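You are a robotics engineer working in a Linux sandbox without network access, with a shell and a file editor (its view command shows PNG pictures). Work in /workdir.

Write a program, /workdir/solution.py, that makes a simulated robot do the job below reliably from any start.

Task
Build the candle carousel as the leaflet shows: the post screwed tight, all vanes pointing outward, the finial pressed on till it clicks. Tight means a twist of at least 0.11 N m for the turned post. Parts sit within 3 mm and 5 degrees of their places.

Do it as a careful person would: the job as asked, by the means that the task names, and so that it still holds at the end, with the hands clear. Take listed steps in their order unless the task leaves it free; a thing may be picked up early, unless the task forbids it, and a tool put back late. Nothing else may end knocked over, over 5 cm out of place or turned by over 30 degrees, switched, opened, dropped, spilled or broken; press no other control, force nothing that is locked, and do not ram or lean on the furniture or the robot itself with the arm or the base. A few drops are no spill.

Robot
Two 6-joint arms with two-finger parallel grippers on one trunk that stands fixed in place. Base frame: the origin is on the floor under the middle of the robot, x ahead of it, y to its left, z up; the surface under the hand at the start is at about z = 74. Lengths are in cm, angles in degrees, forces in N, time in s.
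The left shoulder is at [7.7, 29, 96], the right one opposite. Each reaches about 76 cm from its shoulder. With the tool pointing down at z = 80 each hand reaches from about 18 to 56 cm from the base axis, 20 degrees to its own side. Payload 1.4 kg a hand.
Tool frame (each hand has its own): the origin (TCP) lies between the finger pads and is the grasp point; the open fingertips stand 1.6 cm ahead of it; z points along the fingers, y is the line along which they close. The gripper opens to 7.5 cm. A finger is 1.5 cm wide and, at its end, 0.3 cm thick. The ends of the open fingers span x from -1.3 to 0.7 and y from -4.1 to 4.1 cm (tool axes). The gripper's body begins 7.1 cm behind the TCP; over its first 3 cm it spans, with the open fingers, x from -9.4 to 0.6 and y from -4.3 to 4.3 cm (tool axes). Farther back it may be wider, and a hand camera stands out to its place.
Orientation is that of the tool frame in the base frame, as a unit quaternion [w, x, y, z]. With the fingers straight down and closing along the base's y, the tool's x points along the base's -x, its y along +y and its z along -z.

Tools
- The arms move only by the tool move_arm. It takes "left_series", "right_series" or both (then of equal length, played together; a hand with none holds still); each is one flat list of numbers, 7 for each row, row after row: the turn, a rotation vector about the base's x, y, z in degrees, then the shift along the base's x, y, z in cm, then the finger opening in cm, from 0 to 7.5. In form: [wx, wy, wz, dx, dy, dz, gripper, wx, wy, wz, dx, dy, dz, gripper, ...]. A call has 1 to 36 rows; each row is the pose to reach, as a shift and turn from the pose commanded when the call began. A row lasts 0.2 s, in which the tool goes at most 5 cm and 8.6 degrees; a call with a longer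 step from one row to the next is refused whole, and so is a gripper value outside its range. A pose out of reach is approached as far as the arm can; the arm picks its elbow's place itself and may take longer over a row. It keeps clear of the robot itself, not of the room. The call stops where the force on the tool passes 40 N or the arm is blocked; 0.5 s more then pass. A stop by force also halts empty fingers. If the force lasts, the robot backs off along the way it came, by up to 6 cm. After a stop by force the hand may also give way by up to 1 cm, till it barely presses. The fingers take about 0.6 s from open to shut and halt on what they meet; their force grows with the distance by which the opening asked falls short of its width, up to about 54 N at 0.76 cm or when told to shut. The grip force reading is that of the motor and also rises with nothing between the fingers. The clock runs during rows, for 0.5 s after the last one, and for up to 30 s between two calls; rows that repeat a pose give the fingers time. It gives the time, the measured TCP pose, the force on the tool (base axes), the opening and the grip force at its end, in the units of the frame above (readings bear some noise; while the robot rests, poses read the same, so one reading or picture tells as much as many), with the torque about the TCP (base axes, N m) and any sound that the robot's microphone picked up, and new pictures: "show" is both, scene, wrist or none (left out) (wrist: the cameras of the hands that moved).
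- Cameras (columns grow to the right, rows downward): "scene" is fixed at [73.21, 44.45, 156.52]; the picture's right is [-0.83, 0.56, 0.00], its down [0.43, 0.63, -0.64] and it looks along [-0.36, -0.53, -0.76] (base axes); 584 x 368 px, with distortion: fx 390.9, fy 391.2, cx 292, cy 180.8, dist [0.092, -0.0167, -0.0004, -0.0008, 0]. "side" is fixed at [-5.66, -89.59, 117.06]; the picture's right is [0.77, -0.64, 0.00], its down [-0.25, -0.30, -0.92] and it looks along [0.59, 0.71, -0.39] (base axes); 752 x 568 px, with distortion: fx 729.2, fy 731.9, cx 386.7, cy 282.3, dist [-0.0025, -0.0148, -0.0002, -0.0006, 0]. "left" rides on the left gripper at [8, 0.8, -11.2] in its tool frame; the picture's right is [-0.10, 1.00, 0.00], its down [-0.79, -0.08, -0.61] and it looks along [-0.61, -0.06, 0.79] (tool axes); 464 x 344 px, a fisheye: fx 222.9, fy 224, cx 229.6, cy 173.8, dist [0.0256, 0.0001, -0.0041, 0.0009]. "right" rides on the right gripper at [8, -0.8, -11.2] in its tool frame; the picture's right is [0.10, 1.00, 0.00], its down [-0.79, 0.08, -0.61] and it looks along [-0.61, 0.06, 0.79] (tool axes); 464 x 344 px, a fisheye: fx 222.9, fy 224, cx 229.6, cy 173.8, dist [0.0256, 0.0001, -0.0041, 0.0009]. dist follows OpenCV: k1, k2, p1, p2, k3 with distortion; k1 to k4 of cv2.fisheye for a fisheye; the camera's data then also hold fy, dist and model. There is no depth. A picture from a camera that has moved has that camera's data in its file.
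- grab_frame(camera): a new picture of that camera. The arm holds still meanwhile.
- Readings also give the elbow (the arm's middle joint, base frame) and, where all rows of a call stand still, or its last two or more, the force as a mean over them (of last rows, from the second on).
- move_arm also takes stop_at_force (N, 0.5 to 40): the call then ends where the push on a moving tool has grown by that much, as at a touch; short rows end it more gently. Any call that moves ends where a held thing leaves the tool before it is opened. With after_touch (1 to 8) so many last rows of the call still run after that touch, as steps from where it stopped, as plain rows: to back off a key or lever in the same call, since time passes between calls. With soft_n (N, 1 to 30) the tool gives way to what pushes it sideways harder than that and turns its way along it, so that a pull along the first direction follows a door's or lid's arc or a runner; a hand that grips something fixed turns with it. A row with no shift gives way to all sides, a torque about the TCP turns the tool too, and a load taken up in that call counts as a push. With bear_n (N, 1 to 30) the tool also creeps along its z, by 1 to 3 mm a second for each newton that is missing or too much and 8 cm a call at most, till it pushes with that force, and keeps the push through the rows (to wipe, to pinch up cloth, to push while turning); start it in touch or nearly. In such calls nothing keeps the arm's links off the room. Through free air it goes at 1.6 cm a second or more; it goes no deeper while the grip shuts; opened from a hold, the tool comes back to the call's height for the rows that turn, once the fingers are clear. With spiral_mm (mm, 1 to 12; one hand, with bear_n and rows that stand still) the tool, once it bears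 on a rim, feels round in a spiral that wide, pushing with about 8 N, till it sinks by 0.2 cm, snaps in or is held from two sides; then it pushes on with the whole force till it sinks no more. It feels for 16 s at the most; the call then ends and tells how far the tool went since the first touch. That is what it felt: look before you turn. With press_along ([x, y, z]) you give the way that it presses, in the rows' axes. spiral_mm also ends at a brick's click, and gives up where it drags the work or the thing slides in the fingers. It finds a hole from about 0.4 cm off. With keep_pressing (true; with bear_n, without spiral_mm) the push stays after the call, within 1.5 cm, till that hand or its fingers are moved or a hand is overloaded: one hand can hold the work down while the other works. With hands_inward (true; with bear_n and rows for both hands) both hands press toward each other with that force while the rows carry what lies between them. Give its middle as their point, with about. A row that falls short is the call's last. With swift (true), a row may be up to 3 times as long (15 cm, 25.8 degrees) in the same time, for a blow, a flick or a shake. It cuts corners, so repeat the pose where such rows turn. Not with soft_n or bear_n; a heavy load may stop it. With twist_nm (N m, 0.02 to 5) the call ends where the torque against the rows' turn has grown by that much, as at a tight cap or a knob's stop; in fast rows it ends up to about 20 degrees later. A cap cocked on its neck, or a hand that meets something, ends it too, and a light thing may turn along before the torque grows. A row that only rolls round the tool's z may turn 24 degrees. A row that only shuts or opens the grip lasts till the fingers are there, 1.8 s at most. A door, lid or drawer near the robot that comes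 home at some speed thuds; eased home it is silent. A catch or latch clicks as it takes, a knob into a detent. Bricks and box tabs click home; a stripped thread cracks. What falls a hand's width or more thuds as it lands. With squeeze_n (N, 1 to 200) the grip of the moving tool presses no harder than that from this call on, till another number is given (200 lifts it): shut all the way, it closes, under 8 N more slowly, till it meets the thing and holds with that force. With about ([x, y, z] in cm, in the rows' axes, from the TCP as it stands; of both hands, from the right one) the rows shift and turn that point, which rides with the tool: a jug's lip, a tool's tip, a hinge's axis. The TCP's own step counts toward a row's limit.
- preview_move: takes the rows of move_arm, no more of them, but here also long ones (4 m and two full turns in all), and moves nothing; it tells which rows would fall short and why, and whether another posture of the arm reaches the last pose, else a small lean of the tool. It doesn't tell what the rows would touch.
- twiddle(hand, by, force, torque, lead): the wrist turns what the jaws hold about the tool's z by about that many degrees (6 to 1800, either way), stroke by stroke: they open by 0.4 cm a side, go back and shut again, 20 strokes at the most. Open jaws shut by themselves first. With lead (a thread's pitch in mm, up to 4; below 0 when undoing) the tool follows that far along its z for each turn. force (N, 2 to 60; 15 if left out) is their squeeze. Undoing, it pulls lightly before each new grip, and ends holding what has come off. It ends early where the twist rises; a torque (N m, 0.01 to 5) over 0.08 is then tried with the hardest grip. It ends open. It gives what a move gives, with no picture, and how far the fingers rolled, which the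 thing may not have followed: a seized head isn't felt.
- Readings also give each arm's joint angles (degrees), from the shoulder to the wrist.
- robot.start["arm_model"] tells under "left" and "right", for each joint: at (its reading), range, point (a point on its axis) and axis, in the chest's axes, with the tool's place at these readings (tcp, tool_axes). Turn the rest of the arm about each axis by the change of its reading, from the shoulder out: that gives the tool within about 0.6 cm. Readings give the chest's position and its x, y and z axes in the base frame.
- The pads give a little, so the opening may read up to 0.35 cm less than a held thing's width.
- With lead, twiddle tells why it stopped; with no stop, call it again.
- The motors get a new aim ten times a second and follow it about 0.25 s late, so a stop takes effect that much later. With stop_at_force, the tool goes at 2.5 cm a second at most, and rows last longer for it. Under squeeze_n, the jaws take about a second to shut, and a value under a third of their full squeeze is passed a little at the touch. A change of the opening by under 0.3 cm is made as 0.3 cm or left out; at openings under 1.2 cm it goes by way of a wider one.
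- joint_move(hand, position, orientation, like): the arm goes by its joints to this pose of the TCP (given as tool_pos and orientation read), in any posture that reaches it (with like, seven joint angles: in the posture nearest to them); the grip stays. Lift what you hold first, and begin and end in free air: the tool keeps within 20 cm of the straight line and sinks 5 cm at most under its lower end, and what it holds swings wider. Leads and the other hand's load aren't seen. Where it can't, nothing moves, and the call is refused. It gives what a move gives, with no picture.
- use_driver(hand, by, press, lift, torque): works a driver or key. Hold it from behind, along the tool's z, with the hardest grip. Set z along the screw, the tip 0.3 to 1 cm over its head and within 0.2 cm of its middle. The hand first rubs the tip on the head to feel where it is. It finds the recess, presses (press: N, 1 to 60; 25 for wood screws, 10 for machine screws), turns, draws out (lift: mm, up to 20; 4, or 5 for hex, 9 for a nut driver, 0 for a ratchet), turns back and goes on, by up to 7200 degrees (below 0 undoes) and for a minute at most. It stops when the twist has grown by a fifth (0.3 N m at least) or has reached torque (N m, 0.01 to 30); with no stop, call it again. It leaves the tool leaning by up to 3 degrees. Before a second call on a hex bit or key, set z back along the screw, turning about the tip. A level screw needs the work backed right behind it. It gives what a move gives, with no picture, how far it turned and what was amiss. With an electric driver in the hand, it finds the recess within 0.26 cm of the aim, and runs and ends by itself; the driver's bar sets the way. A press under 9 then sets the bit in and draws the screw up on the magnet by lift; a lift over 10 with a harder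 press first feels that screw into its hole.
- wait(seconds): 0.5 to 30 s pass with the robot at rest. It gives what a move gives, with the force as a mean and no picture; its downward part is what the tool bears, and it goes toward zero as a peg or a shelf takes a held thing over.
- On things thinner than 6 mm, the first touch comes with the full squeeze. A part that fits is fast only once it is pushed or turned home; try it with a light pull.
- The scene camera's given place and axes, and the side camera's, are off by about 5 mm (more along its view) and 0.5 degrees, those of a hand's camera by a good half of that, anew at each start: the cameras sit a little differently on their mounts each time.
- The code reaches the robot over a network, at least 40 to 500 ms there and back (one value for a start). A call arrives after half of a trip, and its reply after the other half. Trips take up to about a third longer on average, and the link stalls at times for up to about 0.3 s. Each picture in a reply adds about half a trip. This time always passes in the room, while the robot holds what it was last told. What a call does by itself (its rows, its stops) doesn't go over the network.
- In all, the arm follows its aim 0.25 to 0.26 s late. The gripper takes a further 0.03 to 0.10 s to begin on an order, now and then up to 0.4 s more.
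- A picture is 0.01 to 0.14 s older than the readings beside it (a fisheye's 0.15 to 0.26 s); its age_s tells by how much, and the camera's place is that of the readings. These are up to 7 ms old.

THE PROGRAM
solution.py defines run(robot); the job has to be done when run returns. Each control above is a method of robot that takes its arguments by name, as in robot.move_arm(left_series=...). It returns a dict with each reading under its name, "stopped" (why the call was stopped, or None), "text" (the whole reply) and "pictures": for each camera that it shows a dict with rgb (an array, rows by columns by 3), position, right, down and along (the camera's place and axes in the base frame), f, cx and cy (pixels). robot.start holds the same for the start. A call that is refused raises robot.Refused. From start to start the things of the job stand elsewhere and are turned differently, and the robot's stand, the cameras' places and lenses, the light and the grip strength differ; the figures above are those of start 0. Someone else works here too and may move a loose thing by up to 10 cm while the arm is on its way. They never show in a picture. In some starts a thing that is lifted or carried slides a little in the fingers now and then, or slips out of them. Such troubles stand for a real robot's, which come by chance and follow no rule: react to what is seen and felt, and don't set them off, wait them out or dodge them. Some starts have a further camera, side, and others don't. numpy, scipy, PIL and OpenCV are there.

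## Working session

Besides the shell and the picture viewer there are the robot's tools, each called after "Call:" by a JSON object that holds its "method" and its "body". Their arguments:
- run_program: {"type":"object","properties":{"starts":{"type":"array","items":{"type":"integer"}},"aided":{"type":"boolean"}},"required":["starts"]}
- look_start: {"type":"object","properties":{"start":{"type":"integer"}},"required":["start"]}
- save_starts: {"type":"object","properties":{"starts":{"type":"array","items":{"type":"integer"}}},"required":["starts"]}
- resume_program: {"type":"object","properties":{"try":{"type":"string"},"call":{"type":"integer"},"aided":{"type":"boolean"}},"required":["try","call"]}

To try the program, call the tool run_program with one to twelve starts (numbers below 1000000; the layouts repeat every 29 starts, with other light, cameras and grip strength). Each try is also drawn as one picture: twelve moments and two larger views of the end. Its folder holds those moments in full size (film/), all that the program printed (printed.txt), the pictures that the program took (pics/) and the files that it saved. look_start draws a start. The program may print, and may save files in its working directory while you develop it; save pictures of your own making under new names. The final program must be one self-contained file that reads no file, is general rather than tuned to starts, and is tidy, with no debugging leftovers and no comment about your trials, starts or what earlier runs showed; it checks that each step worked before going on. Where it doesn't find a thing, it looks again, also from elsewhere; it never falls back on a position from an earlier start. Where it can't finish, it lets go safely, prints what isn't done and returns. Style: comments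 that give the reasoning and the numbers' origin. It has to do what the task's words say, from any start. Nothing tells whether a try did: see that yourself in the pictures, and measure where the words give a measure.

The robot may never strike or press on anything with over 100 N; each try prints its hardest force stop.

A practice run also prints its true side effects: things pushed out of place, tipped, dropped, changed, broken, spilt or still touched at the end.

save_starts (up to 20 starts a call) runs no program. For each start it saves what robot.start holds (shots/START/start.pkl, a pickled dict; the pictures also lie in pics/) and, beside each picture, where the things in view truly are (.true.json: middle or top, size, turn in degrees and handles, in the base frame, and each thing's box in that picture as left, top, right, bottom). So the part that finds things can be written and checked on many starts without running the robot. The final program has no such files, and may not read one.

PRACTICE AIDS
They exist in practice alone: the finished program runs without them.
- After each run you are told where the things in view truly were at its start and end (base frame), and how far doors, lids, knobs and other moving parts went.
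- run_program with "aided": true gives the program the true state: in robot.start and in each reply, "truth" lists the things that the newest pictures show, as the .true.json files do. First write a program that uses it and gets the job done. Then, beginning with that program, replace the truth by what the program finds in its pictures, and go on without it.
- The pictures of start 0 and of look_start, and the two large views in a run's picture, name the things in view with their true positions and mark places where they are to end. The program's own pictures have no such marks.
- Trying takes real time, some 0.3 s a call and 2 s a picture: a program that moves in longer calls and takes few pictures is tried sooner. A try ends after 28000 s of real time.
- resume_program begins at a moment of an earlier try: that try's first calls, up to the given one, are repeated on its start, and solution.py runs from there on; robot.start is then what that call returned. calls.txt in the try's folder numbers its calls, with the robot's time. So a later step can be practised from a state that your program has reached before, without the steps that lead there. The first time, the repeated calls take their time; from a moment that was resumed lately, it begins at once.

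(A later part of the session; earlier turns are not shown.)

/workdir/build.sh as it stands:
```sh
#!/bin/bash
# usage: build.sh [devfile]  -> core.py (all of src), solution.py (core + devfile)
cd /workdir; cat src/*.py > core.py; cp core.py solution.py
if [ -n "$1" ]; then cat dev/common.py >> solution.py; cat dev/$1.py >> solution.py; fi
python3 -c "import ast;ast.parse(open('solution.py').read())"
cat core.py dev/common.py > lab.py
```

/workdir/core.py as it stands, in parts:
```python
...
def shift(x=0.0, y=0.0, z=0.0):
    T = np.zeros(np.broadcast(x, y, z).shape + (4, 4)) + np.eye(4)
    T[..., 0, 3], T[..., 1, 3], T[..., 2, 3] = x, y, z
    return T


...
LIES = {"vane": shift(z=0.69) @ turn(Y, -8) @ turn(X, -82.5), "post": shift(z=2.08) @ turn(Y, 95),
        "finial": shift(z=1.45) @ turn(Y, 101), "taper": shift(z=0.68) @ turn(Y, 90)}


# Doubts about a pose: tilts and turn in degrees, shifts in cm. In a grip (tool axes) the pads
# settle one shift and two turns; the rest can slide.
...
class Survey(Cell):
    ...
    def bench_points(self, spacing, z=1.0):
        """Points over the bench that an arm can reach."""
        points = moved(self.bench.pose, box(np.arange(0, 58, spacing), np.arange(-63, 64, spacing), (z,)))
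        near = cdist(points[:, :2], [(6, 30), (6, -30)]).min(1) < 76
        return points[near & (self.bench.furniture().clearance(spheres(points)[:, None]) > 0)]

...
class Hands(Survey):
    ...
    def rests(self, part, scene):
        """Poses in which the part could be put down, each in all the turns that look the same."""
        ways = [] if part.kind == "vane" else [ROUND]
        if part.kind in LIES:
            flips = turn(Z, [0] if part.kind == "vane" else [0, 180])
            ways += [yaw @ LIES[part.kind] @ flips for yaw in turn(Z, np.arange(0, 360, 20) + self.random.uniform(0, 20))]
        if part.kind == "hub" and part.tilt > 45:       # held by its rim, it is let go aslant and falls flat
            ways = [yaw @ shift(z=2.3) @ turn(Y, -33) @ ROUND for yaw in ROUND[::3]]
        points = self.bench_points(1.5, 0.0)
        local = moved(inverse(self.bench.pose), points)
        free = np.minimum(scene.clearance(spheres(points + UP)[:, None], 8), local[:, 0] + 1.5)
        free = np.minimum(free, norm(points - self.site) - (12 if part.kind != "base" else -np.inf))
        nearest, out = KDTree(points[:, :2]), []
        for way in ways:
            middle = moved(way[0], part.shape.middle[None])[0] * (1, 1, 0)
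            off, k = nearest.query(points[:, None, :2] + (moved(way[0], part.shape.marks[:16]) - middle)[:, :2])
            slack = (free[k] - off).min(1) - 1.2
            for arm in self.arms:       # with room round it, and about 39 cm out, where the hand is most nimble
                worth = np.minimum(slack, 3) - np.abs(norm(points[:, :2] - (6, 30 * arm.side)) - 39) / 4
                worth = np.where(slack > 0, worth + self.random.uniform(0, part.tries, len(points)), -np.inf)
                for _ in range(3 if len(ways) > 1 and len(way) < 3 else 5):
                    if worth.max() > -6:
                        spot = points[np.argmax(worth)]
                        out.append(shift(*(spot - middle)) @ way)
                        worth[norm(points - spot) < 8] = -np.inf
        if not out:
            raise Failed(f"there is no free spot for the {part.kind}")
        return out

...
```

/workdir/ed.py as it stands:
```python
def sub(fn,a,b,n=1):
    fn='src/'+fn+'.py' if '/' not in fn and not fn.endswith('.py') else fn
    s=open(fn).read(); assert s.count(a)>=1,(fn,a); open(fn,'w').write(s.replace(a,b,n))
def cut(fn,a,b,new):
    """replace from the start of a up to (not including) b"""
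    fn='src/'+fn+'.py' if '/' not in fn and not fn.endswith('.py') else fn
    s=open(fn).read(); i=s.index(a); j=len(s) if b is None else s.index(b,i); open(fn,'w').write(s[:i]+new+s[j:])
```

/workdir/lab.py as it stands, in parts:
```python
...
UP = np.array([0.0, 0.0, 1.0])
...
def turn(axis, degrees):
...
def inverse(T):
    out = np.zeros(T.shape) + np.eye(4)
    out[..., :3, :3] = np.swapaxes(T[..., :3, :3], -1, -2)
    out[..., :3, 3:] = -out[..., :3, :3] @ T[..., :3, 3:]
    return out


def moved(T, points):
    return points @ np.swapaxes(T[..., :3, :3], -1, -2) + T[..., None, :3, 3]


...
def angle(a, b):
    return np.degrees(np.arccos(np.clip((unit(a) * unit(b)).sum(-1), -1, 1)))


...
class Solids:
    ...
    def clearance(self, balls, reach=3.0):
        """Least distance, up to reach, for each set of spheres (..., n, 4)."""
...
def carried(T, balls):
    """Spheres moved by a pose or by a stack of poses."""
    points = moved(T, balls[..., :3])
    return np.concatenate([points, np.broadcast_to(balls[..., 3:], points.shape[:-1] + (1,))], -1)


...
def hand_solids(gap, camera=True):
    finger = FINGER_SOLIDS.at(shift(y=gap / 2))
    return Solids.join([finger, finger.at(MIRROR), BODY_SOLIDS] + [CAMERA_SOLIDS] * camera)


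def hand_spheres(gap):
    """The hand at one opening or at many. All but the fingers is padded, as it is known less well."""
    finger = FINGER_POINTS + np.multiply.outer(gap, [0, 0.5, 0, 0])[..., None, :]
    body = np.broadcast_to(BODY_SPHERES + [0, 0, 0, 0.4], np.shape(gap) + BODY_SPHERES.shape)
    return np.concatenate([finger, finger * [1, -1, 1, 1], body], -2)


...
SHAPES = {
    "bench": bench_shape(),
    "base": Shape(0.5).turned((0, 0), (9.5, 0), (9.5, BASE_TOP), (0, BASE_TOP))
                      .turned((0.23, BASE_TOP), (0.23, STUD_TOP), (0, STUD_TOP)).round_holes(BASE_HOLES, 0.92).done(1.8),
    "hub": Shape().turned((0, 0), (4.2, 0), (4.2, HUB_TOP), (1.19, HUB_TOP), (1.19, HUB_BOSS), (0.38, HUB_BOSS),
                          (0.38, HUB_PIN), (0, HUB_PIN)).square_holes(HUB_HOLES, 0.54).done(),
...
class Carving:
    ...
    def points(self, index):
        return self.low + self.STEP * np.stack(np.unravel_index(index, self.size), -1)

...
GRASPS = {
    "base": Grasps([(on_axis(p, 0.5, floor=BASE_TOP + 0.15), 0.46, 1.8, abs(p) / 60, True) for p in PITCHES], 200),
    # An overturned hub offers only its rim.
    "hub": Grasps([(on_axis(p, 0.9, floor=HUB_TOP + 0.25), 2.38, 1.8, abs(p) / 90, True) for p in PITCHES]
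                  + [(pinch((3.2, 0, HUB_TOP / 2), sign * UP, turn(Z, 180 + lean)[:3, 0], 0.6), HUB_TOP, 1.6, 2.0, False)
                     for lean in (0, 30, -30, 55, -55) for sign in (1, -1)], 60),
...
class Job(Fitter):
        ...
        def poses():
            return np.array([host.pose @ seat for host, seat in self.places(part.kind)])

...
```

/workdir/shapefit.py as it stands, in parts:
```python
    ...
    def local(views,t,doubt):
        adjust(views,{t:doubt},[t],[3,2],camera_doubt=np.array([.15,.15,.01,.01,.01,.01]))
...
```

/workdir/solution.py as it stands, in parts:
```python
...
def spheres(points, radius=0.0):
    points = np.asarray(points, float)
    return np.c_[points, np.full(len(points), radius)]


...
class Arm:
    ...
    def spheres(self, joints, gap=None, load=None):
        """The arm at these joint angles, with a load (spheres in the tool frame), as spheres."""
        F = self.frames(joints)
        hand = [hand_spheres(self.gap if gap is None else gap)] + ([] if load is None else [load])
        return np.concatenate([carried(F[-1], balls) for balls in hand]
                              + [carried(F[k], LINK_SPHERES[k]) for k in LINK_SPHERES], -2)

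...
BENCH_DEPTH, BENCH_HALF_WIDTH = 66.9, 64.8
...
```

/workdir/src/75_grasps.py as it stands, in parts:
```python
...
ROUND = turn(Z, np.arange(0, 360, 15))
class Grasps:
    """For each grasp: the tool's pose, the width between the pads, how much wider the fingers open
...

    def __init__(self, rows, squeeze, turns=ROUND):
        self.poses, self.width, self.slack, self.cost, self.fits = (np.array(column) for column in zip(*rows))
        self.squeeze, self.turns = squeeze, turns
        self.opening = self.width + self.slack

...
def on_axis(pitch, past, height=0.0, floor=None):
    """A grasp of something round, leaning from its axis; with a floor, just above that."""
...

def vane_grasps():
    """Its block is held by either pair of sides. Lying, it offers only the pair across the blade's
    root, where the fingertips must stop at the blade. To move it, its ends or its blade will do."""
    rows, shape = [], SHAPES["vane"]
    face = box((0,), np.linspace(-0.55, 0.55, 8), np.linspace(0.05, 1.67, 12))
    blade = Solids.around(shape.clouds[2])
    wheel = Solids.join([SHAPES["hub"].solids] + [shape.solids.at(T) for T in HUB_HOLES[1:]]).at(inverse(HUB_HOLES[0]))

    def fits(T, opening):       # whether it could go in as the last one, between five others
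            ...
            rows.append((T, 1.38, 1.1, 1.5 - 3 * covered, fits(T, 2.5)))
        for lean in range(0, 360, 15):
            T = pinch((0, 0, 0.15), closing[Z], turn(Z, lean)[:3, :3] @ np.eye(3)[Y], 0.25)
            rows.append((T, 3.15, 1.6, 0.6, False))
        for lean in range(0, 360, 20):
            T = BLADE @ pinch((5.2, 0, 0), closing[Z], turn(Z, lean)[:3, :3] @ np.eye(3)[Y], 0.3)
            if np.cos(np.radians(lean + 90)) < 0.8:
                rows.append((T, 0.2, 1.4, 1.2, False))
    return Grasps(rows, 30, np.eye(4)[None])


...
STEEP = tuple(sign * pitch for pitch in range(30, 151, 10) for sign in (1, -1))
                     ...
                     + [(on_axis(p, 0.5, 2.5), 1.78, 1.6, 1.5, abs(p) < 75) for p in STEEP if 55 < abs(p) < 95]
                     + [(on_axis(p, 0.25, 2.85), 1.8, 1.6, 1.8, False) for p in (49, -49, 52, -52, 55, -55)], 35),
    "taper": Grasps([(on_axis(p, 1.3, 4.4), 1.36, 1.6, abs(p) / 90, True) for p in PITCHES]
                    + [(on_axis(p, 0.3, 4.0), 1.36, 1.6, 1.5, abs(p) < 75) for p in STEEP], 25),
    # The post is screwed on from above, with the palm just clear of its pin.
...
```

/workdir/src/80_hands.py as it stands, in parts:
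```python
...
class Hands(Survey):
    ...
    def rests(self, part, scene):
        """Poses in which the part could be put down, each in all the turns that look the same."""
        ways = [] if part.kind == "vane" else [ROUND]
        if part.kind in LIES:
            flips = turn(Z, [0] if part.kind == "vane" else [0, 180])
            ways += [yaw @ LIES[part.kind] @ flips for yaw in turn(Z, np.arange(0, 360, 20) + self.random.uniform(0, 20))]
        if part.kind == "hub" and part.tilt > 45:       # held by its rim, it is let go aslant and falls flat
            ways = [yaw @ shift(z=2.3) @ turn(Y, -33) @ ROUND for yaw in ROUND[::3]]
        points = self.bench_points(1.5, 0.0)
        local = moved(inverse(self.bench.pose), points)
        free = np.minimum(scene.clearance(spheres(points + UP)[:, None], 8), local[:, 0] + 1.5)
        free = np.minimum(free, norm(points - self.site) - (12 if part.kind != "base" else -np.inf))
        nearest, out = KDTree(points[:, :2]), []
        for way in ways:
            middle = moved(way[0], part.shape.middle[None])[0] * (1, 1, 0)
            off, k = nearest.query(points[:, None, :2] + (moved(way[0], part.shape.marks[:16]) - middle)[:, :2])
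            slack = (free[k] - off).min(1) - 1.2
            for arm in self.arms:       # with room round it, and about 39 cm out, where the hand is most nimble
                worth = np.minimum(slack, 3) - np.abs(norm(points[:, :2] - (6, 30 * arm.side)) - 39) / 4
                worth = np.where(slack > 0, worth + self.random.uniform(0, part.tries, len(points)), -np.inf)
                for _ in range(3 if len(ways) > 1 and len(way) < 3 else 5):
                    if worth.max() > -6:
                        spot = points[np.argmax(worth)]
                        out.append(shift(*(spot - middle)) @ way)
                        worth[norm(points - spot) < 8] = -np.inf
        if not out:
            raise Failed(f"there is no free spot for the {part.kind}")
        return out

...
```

Call:
{"method": "resume_program", "body": {"try": "036_start9", "call": 46, "aided": true}}

```text
start 9: the program ran to its end; ended at 140 s after 14 calls; force stops 0; side effects: none; picture: runs/037_start9/film.png
truly, at the start (base frame, cm): round carousel base middle [47.5, 4.3, 75.5], turned -93.0 degrees; brass candle socket middle [57.4, 43.0, 75.6], turned 86.0 degrees; small red taper middle [45.4, 43.8, 78.0], turned -90.0 degrees; brass candle socket middle [29.6, 34.9, 75.6], turned 135.0 degrees; small red taper middle [45.4, 36.6, 78.0], turned -90.0 degrees; brass candle socket middle [65.2, 34.3, 75.6], turned -15.0 degrees; small red taper middle [45.4, 29.4, 78.0], turned -90.0 degrees; brass candle socket middle [51.4, 18.9, 75.6], turned -71.0 degrees; small red taper middle [45.4, 22.2, 78.0], turned -90.0 degrees; vane hub middle [48.6, -28.1, 76.4], turned 0.0 degrees; wooden vane middle [29.9, -10.2, 75.3], turned 70.0 degrees; wooden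 vane middle [29.0, 0.7, 75.3], turned 142.0 degrees; wooden vane middle [51.7, -11.2, 75.3], turned 171.0 degrees; wooden vane middle [30.7, -22.5, 75.3], turned -97.0 degrees; wooden vane middle [40.7, -48.9, 75.3], turned 159.0 degrees; wooden vane middle [40.2, -37.5, 76.4], turned 0.0 degrees
truly, at the end (base frame, cm): round carousel base middle [47.5, 4.5, 75.5], turned -93.0 degrees; brass candle socket middle [57.4, 43.0, 75.6], turned 86.0 degrees; small red taper middle [45.4, 43.8, 78.0], turned -90.0 degrees; brass candle socket middle [29.6, 34.9, 75.6], turned 135.0 degrees; small red taper middle [45.4, 36.6, 78.0], turned -90.0 degrees; brass candle socket middle [65.2, 34.3, 75.6], turned -15.0 degrees; small red taper middle [45.4, 29.4, 78.0], turned -90.0 degrees; brass candle socket middle [51.4, 18.9, 75.6], turned -71.0 degrees; small red taper middle [45.4, 22.2, 78.0], turned -90.0 degrees; vane hub middle [48.6, -28.1, 76.4], turned 0.0 degrees; wooden vane middle [29.9, -10.2, 75.3], turned 70.0 degrees; wooden vane middle [29.0, 0.7, 75.3], turned 142.0 degrees; wooden vane middle [51.7, -11.2, 75.3], turned 171.0 degrees; wooden vane middle [30.7, -22.5, 75.3], turned -97.0 degrees; wooden vane middle [40.7, -48.9, 75.3], turned 159.0 degrees; wooden vane middle [40.2, -37.5, 76.4], turned 0.0 degrees
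closed move_arm 127.4 [47.88, 4.23, 77.53] [-2.4, 0.8, 5.6] 0.47 [-0.36  1.53  1.38 -1.84  1.04  0.75] 
renew joint_move 128.2 [47.84, 4.12, 77.65] [-1.0, 0.1, 1.2] 0.47 [-0.08  0.04  0.18 -0.19  0.16  0.17] 
False
push move_arm 129.7 [47.79, 4.32, 77.18] [4.4, -2.6, 21.5] 0.47 [-0.52  6.42  3.4  -2.34  4.78  0.81] 
renew joint_move 130.6 [47.85, 4.14, 77.62] [0.5, 0.1, 2.4] 0.47 [-0.02  0.45  0.09 -0.13  0.42  0.08] 
False
hold move_arm 131.9 [47.85, 4.13, 77.64] [2.6, -2.2, 1.2] 0.47 [-0.03  0.46  0.12 -0.17  0.42  0.07] 
lift move_arm 133.9 [47.56, 4.76, 79.08] [3.6, -2.6, -8.0] 0.47 [-0.47 -3.27 -2.09  2.11 -0.03  0.55] 
[-1.43 -0.8  -0.25 -0.26  0.5   1.54]
renew joint_move 134.8 [47.54, 4.7, 78.87] [-1.3, -0.3, -2.3] 0.47 [-0.07 -0.21 -0.08  0.3  -0.    0.03] 
go move_arm 140.0 [47.47, 4.6, 81.01] [-0.3, -1.0, -4.8] 2.47 [-0.31 -2.45 -0.97  1.1  -0.7  -0.71]
```

```bash
cd /workdir; grep -n "LIES" src/*.py | cut -c1-170; grep -n "^def attitudes" -A24 src/55_search.py; python - <<'E'
from lab import *
for kind,G in GRASPS.items():
    S=SHAPES[kind].solids
    cl=np.array([min(hand_solids(w+0.3).clearance(carried(inverse(T),SHAPES[kind].skin)),S.clearance(carried(T,hand_spheres(w+0.3)))) for T,w in zip(G.poses,G.width)])
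    print(kind,len(cl),[(k,round(cl[k],2),round(angle(G.poses[k][:3,2],-UP)),bool(G.poses[k][2,0]>0)) for k in np.flatnonzero(cl<0.03)])
for tilt in np.arange(50,130,2):
    P=moved(turn(Y,tilt),SHAPES['socket'].points); 
    if tilt in (54,56,58,60,62,112,114,116,118,120): print(tilt,round(P[:,2].min(),2),SHAPES['socket'].points[np.argmin(P[:,2])])
E
```

```text
src/40_shapes.py:135:LIES = {"vane": shift(z=0.69) @ turn(Y, -8) @ turn(X, -82.5), "post": shift(z=2.08) @ turn(Y, 95),
src/55_search.py:11:        return np.concatenate([stands] + ([turn(Z, np.arange(0, 360, 5)) @ LIES[kind]] if kind in LIES else []))
src/80_hands.py:70:        if part.kind in LIES:
src/80_hands.py:72:            ways += [yaw @ LIES[part.kind] @ flips for yaw in turn(Z, np.arange(0, 360, 20) + self.random.uniform(0, 20))]
7:def attitudes(kind, usual):
8-    """The usual ways for a part to rest, or all ways to lean; so dense that an end is under 1 cm off."""
9-    if kind == "base" or usual:
10-        stands = np.eye(4)[None][:kind in ("base", "hub", "socket", "finial")]
11-        return np.concatenate([stands] + ([turn(Z, np.arange(0, 360, 5)) @ LIES[kind]] if kind in LIES else []))
12-    if kind == "vane":
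13-        yaw, pitch, roll = grid(np.arange(0, 360, 10), np.arange(-38, 33, 10), np.arange(-82, 270, 20))
14-        return turn(Z, yaw) @ turn(Y, pitch) @ turn(X, roll)
15-    if kind == "post":
16-        yaw, tilt = grid(np.arange(0, 360, 5), np.arange(70, 111, 5))
17-    else:
18-        yaw, tilt = grid(np.arange(0, 360, 15), np.arange(10, 171, 10))
19-    return turn(Z, yaw) @ turn(Y, tilt)
20-
21-
22-class Carving:
23-    """The layer over the bench in small cubes, each with how far at least it is from any thing."""
24-    STEP = 0.4
25-
26-    def __init__(self, views, bench, low, high):
27-        self.views, self.bench = views, bench
28-        self.low = np.array([low[0], low[1], TABLE - 0.6])
29-        axes = [np.arange(a, b, self.STEP) for a, b in zip(self.low, (high[0], high[1], TABLE + 7.5))]
30-        self.size = np.array([len(a) for a in axes])
31-        # One picture may err, as at a glint, so the second largest distance counts.
base 13 [(np.int64(9), np.float64(-0.36), 50, True), (np.int64(11), np.float64(-0.99), 56, True)]
hub 23 []
socket 27 [(np.int64(17), np.float64(-0.05), 80, True), (np.int64(19), np.float64(-0.09), 90, True)]
taper 39 []
post 103 [(np.int64(4), np.float64(-2.16), 30, False), (np.int64(5), np.float64(-1.13), 30, False), (np.int64(10), np.float64(-1.76), 40, False), (np.int64(11), np.float64(-0.68), 40, False), (np.int64(16), np.float64(-0.78), 50, False), (np.int64(55), np.float64(-0.35), 120, True), (np.int64(56), np.float64(-0.24), 120, True), (np.int64(57), np.float64(-0.75), 120, True), (np.int64(61), np.float64(-0.61), 130, True), (np.int64(62), np.float64(-0.62), 130, True), (np.int64(63), np.float64(-1.67), 130, True), (np.int64(67), np.float64(-0.63), 140, True), (np.int64(68), np.float64(-1.15), 140, True), (np.int64(69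), np.float64(-2.35), 140, True), (np.int64(73), np.float64(-0.63), 150, True), (np.int64(74), np.float64(-1.67), 150, True), (np.int64(75), np.float64(-2.37), 150, True), (np.int64(79), np.float64(-1.32), 40, True), (np.int64(80), np.float64(-2.26), 40, False), (np.int64(81), np.float64(-0.02), 46, True), (np.int64(82), np.float64(-1.99), 46, False), (np.int64(84), np.float64(-1.25), 52, False), (np.int64(97), np.float64(-2.09), 128, True), (np.int64(99), np.float64(-2.49), 134, True), (np.int64(100), np.float64(-0.71), 134, False), (np.int64(101), np.float64(-2.46), 140, True), (np.int64(102), np.float64(-0.7), 140, False)]
finial 29 []
vane 105 [(np.int64(5), np.float64(-0.12), 30, True), (np.int64(17), np.float64(0.01), 90, False), (np.int64(18), np.float64(-0.85), 90, False), (np.int64(19), np.float64(-1.08), 90, False), (np.int64(20), np.float64(-1.64), 90, False), (np.int64(21), np.float64(-0.95), 90, False), (np.int64(49), np.float64(-0.32), 66, True), (np.int64(72), np.float64(-0.36), 90, False), (np.int64(73), np.float64(-1.41), 90, False), (np.int64(74), np.float64(-1.46), 90, False), (np.int64(75), np.float64(-0.96), 90, False), (np.int64(76), np.float64(-0.03), 90, False), (np.int64(77), np.float64(0.02), 90, False), (np.int64(103), np.float64(-0.33), 114, False)]
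54 -0.75 [1.74 0.15 1.12]
56 -0.82 [1.74 0.15 1.12]
58 -0.89 [1.81 0.   1.22]
60 -0.96 [1.81 0.   1.22]
62 -1.03 [1.86 0.15 1.32]
112 -2.22 [1.86 0.15 1.32]
114 -2.24 [1.86 0.15 1.32]
116 -2.25 [1.86 0.15 1.32]
118 -2.34 [ 0.92 -0.15  3.25]
120 -2.42 [ 0.92 -0.15  3.25]
```

```bash
cd /workdir; grep -h "\] pick" runs/03[36]_start*/trace.txt | awk '{print $4,$6}' | sort | uniq -c | awk '{a[$2]=a[$2]" "$3"x"$1} END{for(k in a) print k,a[k]}'; cat t61.py; ls v/det*.pkl | tr '\n' ' '
```

```text
finial  10x1 11x2 12x14 14x3 15x1 17x2 18x3 20x1 22x2 4x1 9x3
vane  1x5 11x8 12x11 13x7 2x5 3x1 38x12 39x5 4x3 51x7 56x1 64x92 65x4 66x19 7x1 91x2 92x13 93x4 94x2
socket  0x63 1x18 10x8 12x1 2x2 22x1 24x1 26x1 3x10 5x1 6x17 8x16
base  0x11 10x1 6x9 8x2
hub  6x17 8x2
taper  0x34 1x7 10x3 2x8 20x1 3x5 5x2 6x10 8x12
post  0x25 13x4 14x3 15x2 19x1 20x3 22x1 23x4 29x8 34x1 36x1 37x1 44x1 46x1 52x5 58x1 86x2
from t10 import *
import lab; lab.trace.__class__.__call__=lambda *a:None
# dry run of the plans: choose() for every part, teleporting
for s in map(int,sys.argv[1:]):
    fn=f'v/det{s}.pkl'
    c=undump(fn if os.path.exists(fn) and os.path.getmtime(fn)>time.time()-86400 and True else sorted(glob.glob(f'runs/*_start{s}/survey.pkl'))[-1]); c.__class__=Job; t0=time.time()
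    for a in c.arms: a.fix=np.eye(4); a.lead=np.array([-FRICTION,FRICTION])
    for t in c.parts: t.tries=0
    c.clutter=Solids.around(); c.choose_site(); out=[]
    def plan(part,seats,rise,clear=False):
        txt=part.kind[:3]
        for _ in range(5):
            try: (arm,g,tw,slew),rest=c.choose(part,seats,rise,clear)
            except Blocked: c.current=part; dump(c,f'v/blk{s}{part.kind}.pkl'); return txt+f' BLOCKED{np.round(part.middle[:2])}'
            txt+=arm.name[0].upper()+(f'({slew})' if slew else '')
            if rest is None: return txt
            part.pose=rest[0]; part.anchor=None
            if clear: return txt+'~'
        return txt+' LOOP'
    for t in c.parts:
        if t.kind!='base' and norm((moved(t.pose,t.shape.marks)-c.site)[:,:2]).min()<12: out.append(plan(t,c.seats_at_site(t.kind),LIFT,True))
    b=c.the('base'); out.append(plan(b,c.seats_at_site('base'),LIFT)); b.pose=shift(*c.site)@turn(Z,c.random.uniform(0,90))
    for kind in ORDER:
        if kind=='vane':
            for _ in range(8):
                h=c.hemmed_in()
                if not h: break
                out.append('HEM'+plan(h[0],c.seats_at_site(h[0].kind),LIFT,True)); h[0].tries+='BLOCK' in out[-1]
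        for t in sorted([t for t in c.parts if t.kind==kind],key=lambda t:-t.middle[2]):
            pl=c.places(kind) if kind=='post' or c.the('post').host else []
            if not pl: continue
            poses=np.array([h.pose@x for h,x in pl]) if kind!='vane' else c.the('hub').pose@ROUND@HUB_HOLES[0]
            out.append(plan(t,poses,ENTRY[kind]+HOVER)); t.host,t.seat=pl[0]; t.anchor=None; carry_along(c.parts)
    print(s,np.round(c.site[:2]),round(time.time()-t0),' '.join(out),flush=True)
v/det0.pkl v/det1.pkl v/det10.pkl v/det11.pkl v/det13.pkl v/det15.pkl v/det16.pkl v/det2.pkl v/det3.pkl v/det4.pkl v/det5.pkl v/det6.pkl v/det7.pkl v/det8.pkl v/det9.pkl 
```

```bash
cd /workdir; cat > /tmp/e.py <<'E'
import sys; sys.path.insert(0,'/workdir')
from ed import *
sub('75_grasps','''    def __init__(self, rows, squeeze, turns=ROUND):
        self.poses, self.width, self.slack, self.cost, self.fits = (np.array(column) for column in zip(*rows))
''','''    def __init__(self, rows, squeeze, turns=ROUND):
        self.poses, self.width, self.slack, self.cost, self.fits = (np.array(column) for column in zip(*rows))
''')
sub('75_grasps','''def vane_grasps():''','''def grasps_of(kind, rows, squeeze, turns=ROUND):
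    """The rows, less those in which the hand would run into another piece of the same part."""
    solids = SHAPES[kind].solids
    return Grasps([row for row in rows if solids.clearance(carried(row[0], hand_spheres(row[1] + 0.3))) > -0.4], squeeze, turns)


def lying(pitch, height, radius):
    """A grasp of something thin, as deep as the bench allows when it lies on that."""
    pitch_cos, pitch_sin = np.abs(turn(Y, pitch)[0, ::2][:2])
    return on_axis(pitch, min((radius - 0.2 - 0.7 * pitch_cos) / pitch_sin, 0.3), height)


def vane_grasps():''')
sub('75_grasps','return Grasps(rows, 30, np.eye(4)[None])','return grasps_of("vane", rows, 30, np.eye(4)[None])')
s=open('src/75_grasps.py').read()
import re
s=re.sub(r'"(\w+)": Grasps\(',r'"\1": grasps_of("\1", ',s)
s=s.replace('''[(on_axis(p, 0.3, 4.0), 1.36, 1.6, 1.5, abs(p) < 75) for p in STEEP]''','''[(lying(p, 4.0, 0.68), 1.36, 1.6, 1.5, abs(p) < 75) for p in STEEP]''')
s=s.replace('''for p in (49, -49, 52, -52, 55, -55)], 35)''','''for p in (49, -49, 52, -52, 55, -55)]
                     + [(on_axis(p, 0.5, 1.25), 3.72, 1.4, 2.5, False) for p in STEEP if abs(p) > 45], 35)''')
open('src/75_grasps.py','w').write(s)
cut('80_hands','''        if part.kind == "hub" and part.tilt > 45:''','''        points = self.bench_points(1.5, 0.0)''','''        elif part.tilt > 45:
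            ways += [yaw @ tipped @ ROUND for yaw in ROUND[::3] for tipped in TIPPED.get(part.kind, ())]
''')
sub('80_hands','range(3 if len(ways) > 1 and len(way) < 3 else 5)','range(5 if way is ROUND else 3)')
sub('40_shapes','''"taper": shift(z=0.68) @ turn(Y, 90)}
''','''"taper": shift(z=0.68) @ turn(Y, 90)}
# Halfway stops for righting what has been overturned. The hub is let go aslant, and falls flat.
TIPPED = {"socket": (shift(z=0.67) @ turn(Y, 52), shift(z=2.25) @ turn(Y, 116)), "hub": (shift(z=2.3) @ turn(Y, 33),)}
''')
E
python /tmp/e.py; ./build.sh full; sed -i 's/(.taper.,180),//; s/(.socket.,59)/("socket",52)/' t80.py; OMP_NUM_THREADS=1 python t80.py & (OMP_NUM_THREADS=1 python t61.py 0 1 2 3 4 5 6 7 8 9 10 11 13 15 16 | cut -c1-260); wait
```

```text
143.24044387905604 [ 58.05 -25.74  76.13] [37.62 -5.51 74.  ]
right 16 [ 35.65 -72.6   76.3 ] 4.079320430755615
hub 142 ['17r/5s', '14r/4s', '15r/5s', '14r/4s', '17r/5s', '17r/4s', '16r/5s', '20r/5s']
hub 90 ['9/0s', '9/0s', '7/0s', '11/0s', '20r/5s', '11/0s', '17r/5s', '11/0s']
socket 52 ['10/0s', '6/0s', '8/0s', '2/0s', '1/0s', '8/0s', '8/0s', '10/0s']
socket 116 ['15r/8s', '20r/8s', '42r/7s', '20r/7s', '38r/7s', '15r/7s', '17r/7s', '42r/7s']
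socket 180 ['47r/7s', '45r/8s', '45r/9s', '45r/9s', '47r/7s', '47r/8s', '47r/8s', '47r/7s']
taper 90 ['17/0s', '28r/3s', '25r/3s', '30r/2s', '28r/2s', '17/0s', '30r/3s', '32r/3s']
finial 101 ['20r/2s', '14/0s', '9/0s', '18r/2s', '26r/2s', '13r/2s', '11/0s', '14/0s']
0 [36. -6.] 27 socR~ socR~ vanR~ basR posLR socL socL socR socR tapL tapL tapL tapL hubR vanR vanR vanR vanRR vanRR vanRR finR
1 [37.  1.] 34 posL~ socL~ finR~ vanR~ vanR~ basL posLR socL socL socL socL tapL tapL tapL tapL hubR vanR vanRR vanR vanR vanL vanR finR
2 [36. -2.] 27 vanR~ socL~ basR posRR socL socL socL socL tapL tapL tapL tapL hubR vanRR vanR vanR vanRR vanRR vanRR finRR
3 [40.  5.] 27 vanL~ socL~ basR posLLL socL socL socL socL tapL tapL tapL tapL hubR vanR vanR vanL vanR vanRR vanRR finRR
4 [40.  6.] 24 vanR~ posL~ basL posL socL socL socL socL tapL tapL tapL tapL hubR vanL vanRR vanRR vanRR vanRR vanR finRR
5 [41. -7.] 29 socR~ basR posLLR socR socR socL socR tapL tapL tapR tapL hubL vanR vanR vanRR vanRRR vanRR vanRR finRR
6 [41. -7.] 28 vanR~ basR posLLR socR socR socR socLR tapL tapL tapR tapR hubR HEMvanR~ vanR(-15)R vanRR vanR vanR vanR vanRR finRR
7 [38. -6.] 33 vanR~ vanR~ socL~ basR posLLR socL socL socL socL tapL tapR tapL tapR hubR vanRR vanR vanR vanR vanRR vanRR finRR
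8 [42.  8.] 23 hubR~ socL~ vanL~ basL posLL socL socL socL socL tapL tapL tapL tapL hubR vanR vanR vanLL vanL vanR(-15)R vanRR finRR
9 [35.  3.] 26 vanR~ vanR~ basL posLRR socL socL socL socL tapL tapL tapL tapL hubR vanR vanRR vanR vanR vanR vanR finRR
10 [ 43. -10.] 24 vanR~ basR posLRR socL socL socL socLR tapL tapL tapL tapL hubR vanR vanRR vanR vanRR vanRR vanRR finR
11 [40. -6.] 30 socR~ socL~ basR posLR socL socL socR socLR tapL tapL tapL tapL hubR vanLL vanRR vanRR vanRRR vanRR vanR finRR
13 [36.  2.] 26 finR~ socL~ basL posLL socL socL socL socL tapL tapL tapL tapL hubR HEMvanR~ vanR vanR vanR vanRR vanRR vanRR finR
15 [40. -6.] 29 vanR~ basL posLLR socR socR socL socL tapL tapL tapL tapL hubR HEMvanR~ HEMvanR~ HEMfinR~ vanR vanRR vanR vanR vanR vanRR finR
16 [41. -7.] 28 vanR~ vanR~ basR posLLR socL socR socL socLR tapL tapL tapL tapR hubR vanRR vanR vanR vanRR vanR vanRR finR
```

```bash
cd /workdir; cat > /tmp/e.py <<'E'
import sys; sys.path.insert(0,'/workdir')
from ed import *
sub('80_hands','''        free = np.minimum(scene.clearance(spheres(points + UP)[:, None], 8), local[:, 0] + 1.5)
''','''        to_edges = np.minimum(local[:, 0] + 1.5, BENCH_HALF_WIDTH - 3 - np.abs(local[:, 1]))
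        free = np.minimum(scene.clearance(spheres(points + UP)[:, None], 8), to_edges)
''')
E
python /tmp/e.py; ./build.sh full; python -m pyflakes solution.py 2>/dev/null | head; python -c "import ast;ast.parse(open('solution.py').read());print('ok')"; grep -n "to_edges" src/80_hands.py; rm -rf v/src038; cp -r src v/src038
```

```text
ok
77:        to_edges = np.minimum(local[:, 0] + 1.5, BENCH_HALF_WIDTH - 3 - np.abs(local[:, 1]))
78:        free = np.minimum(scene.clearance(spheres(points + UP)[:, None], 8), to_edges)
```

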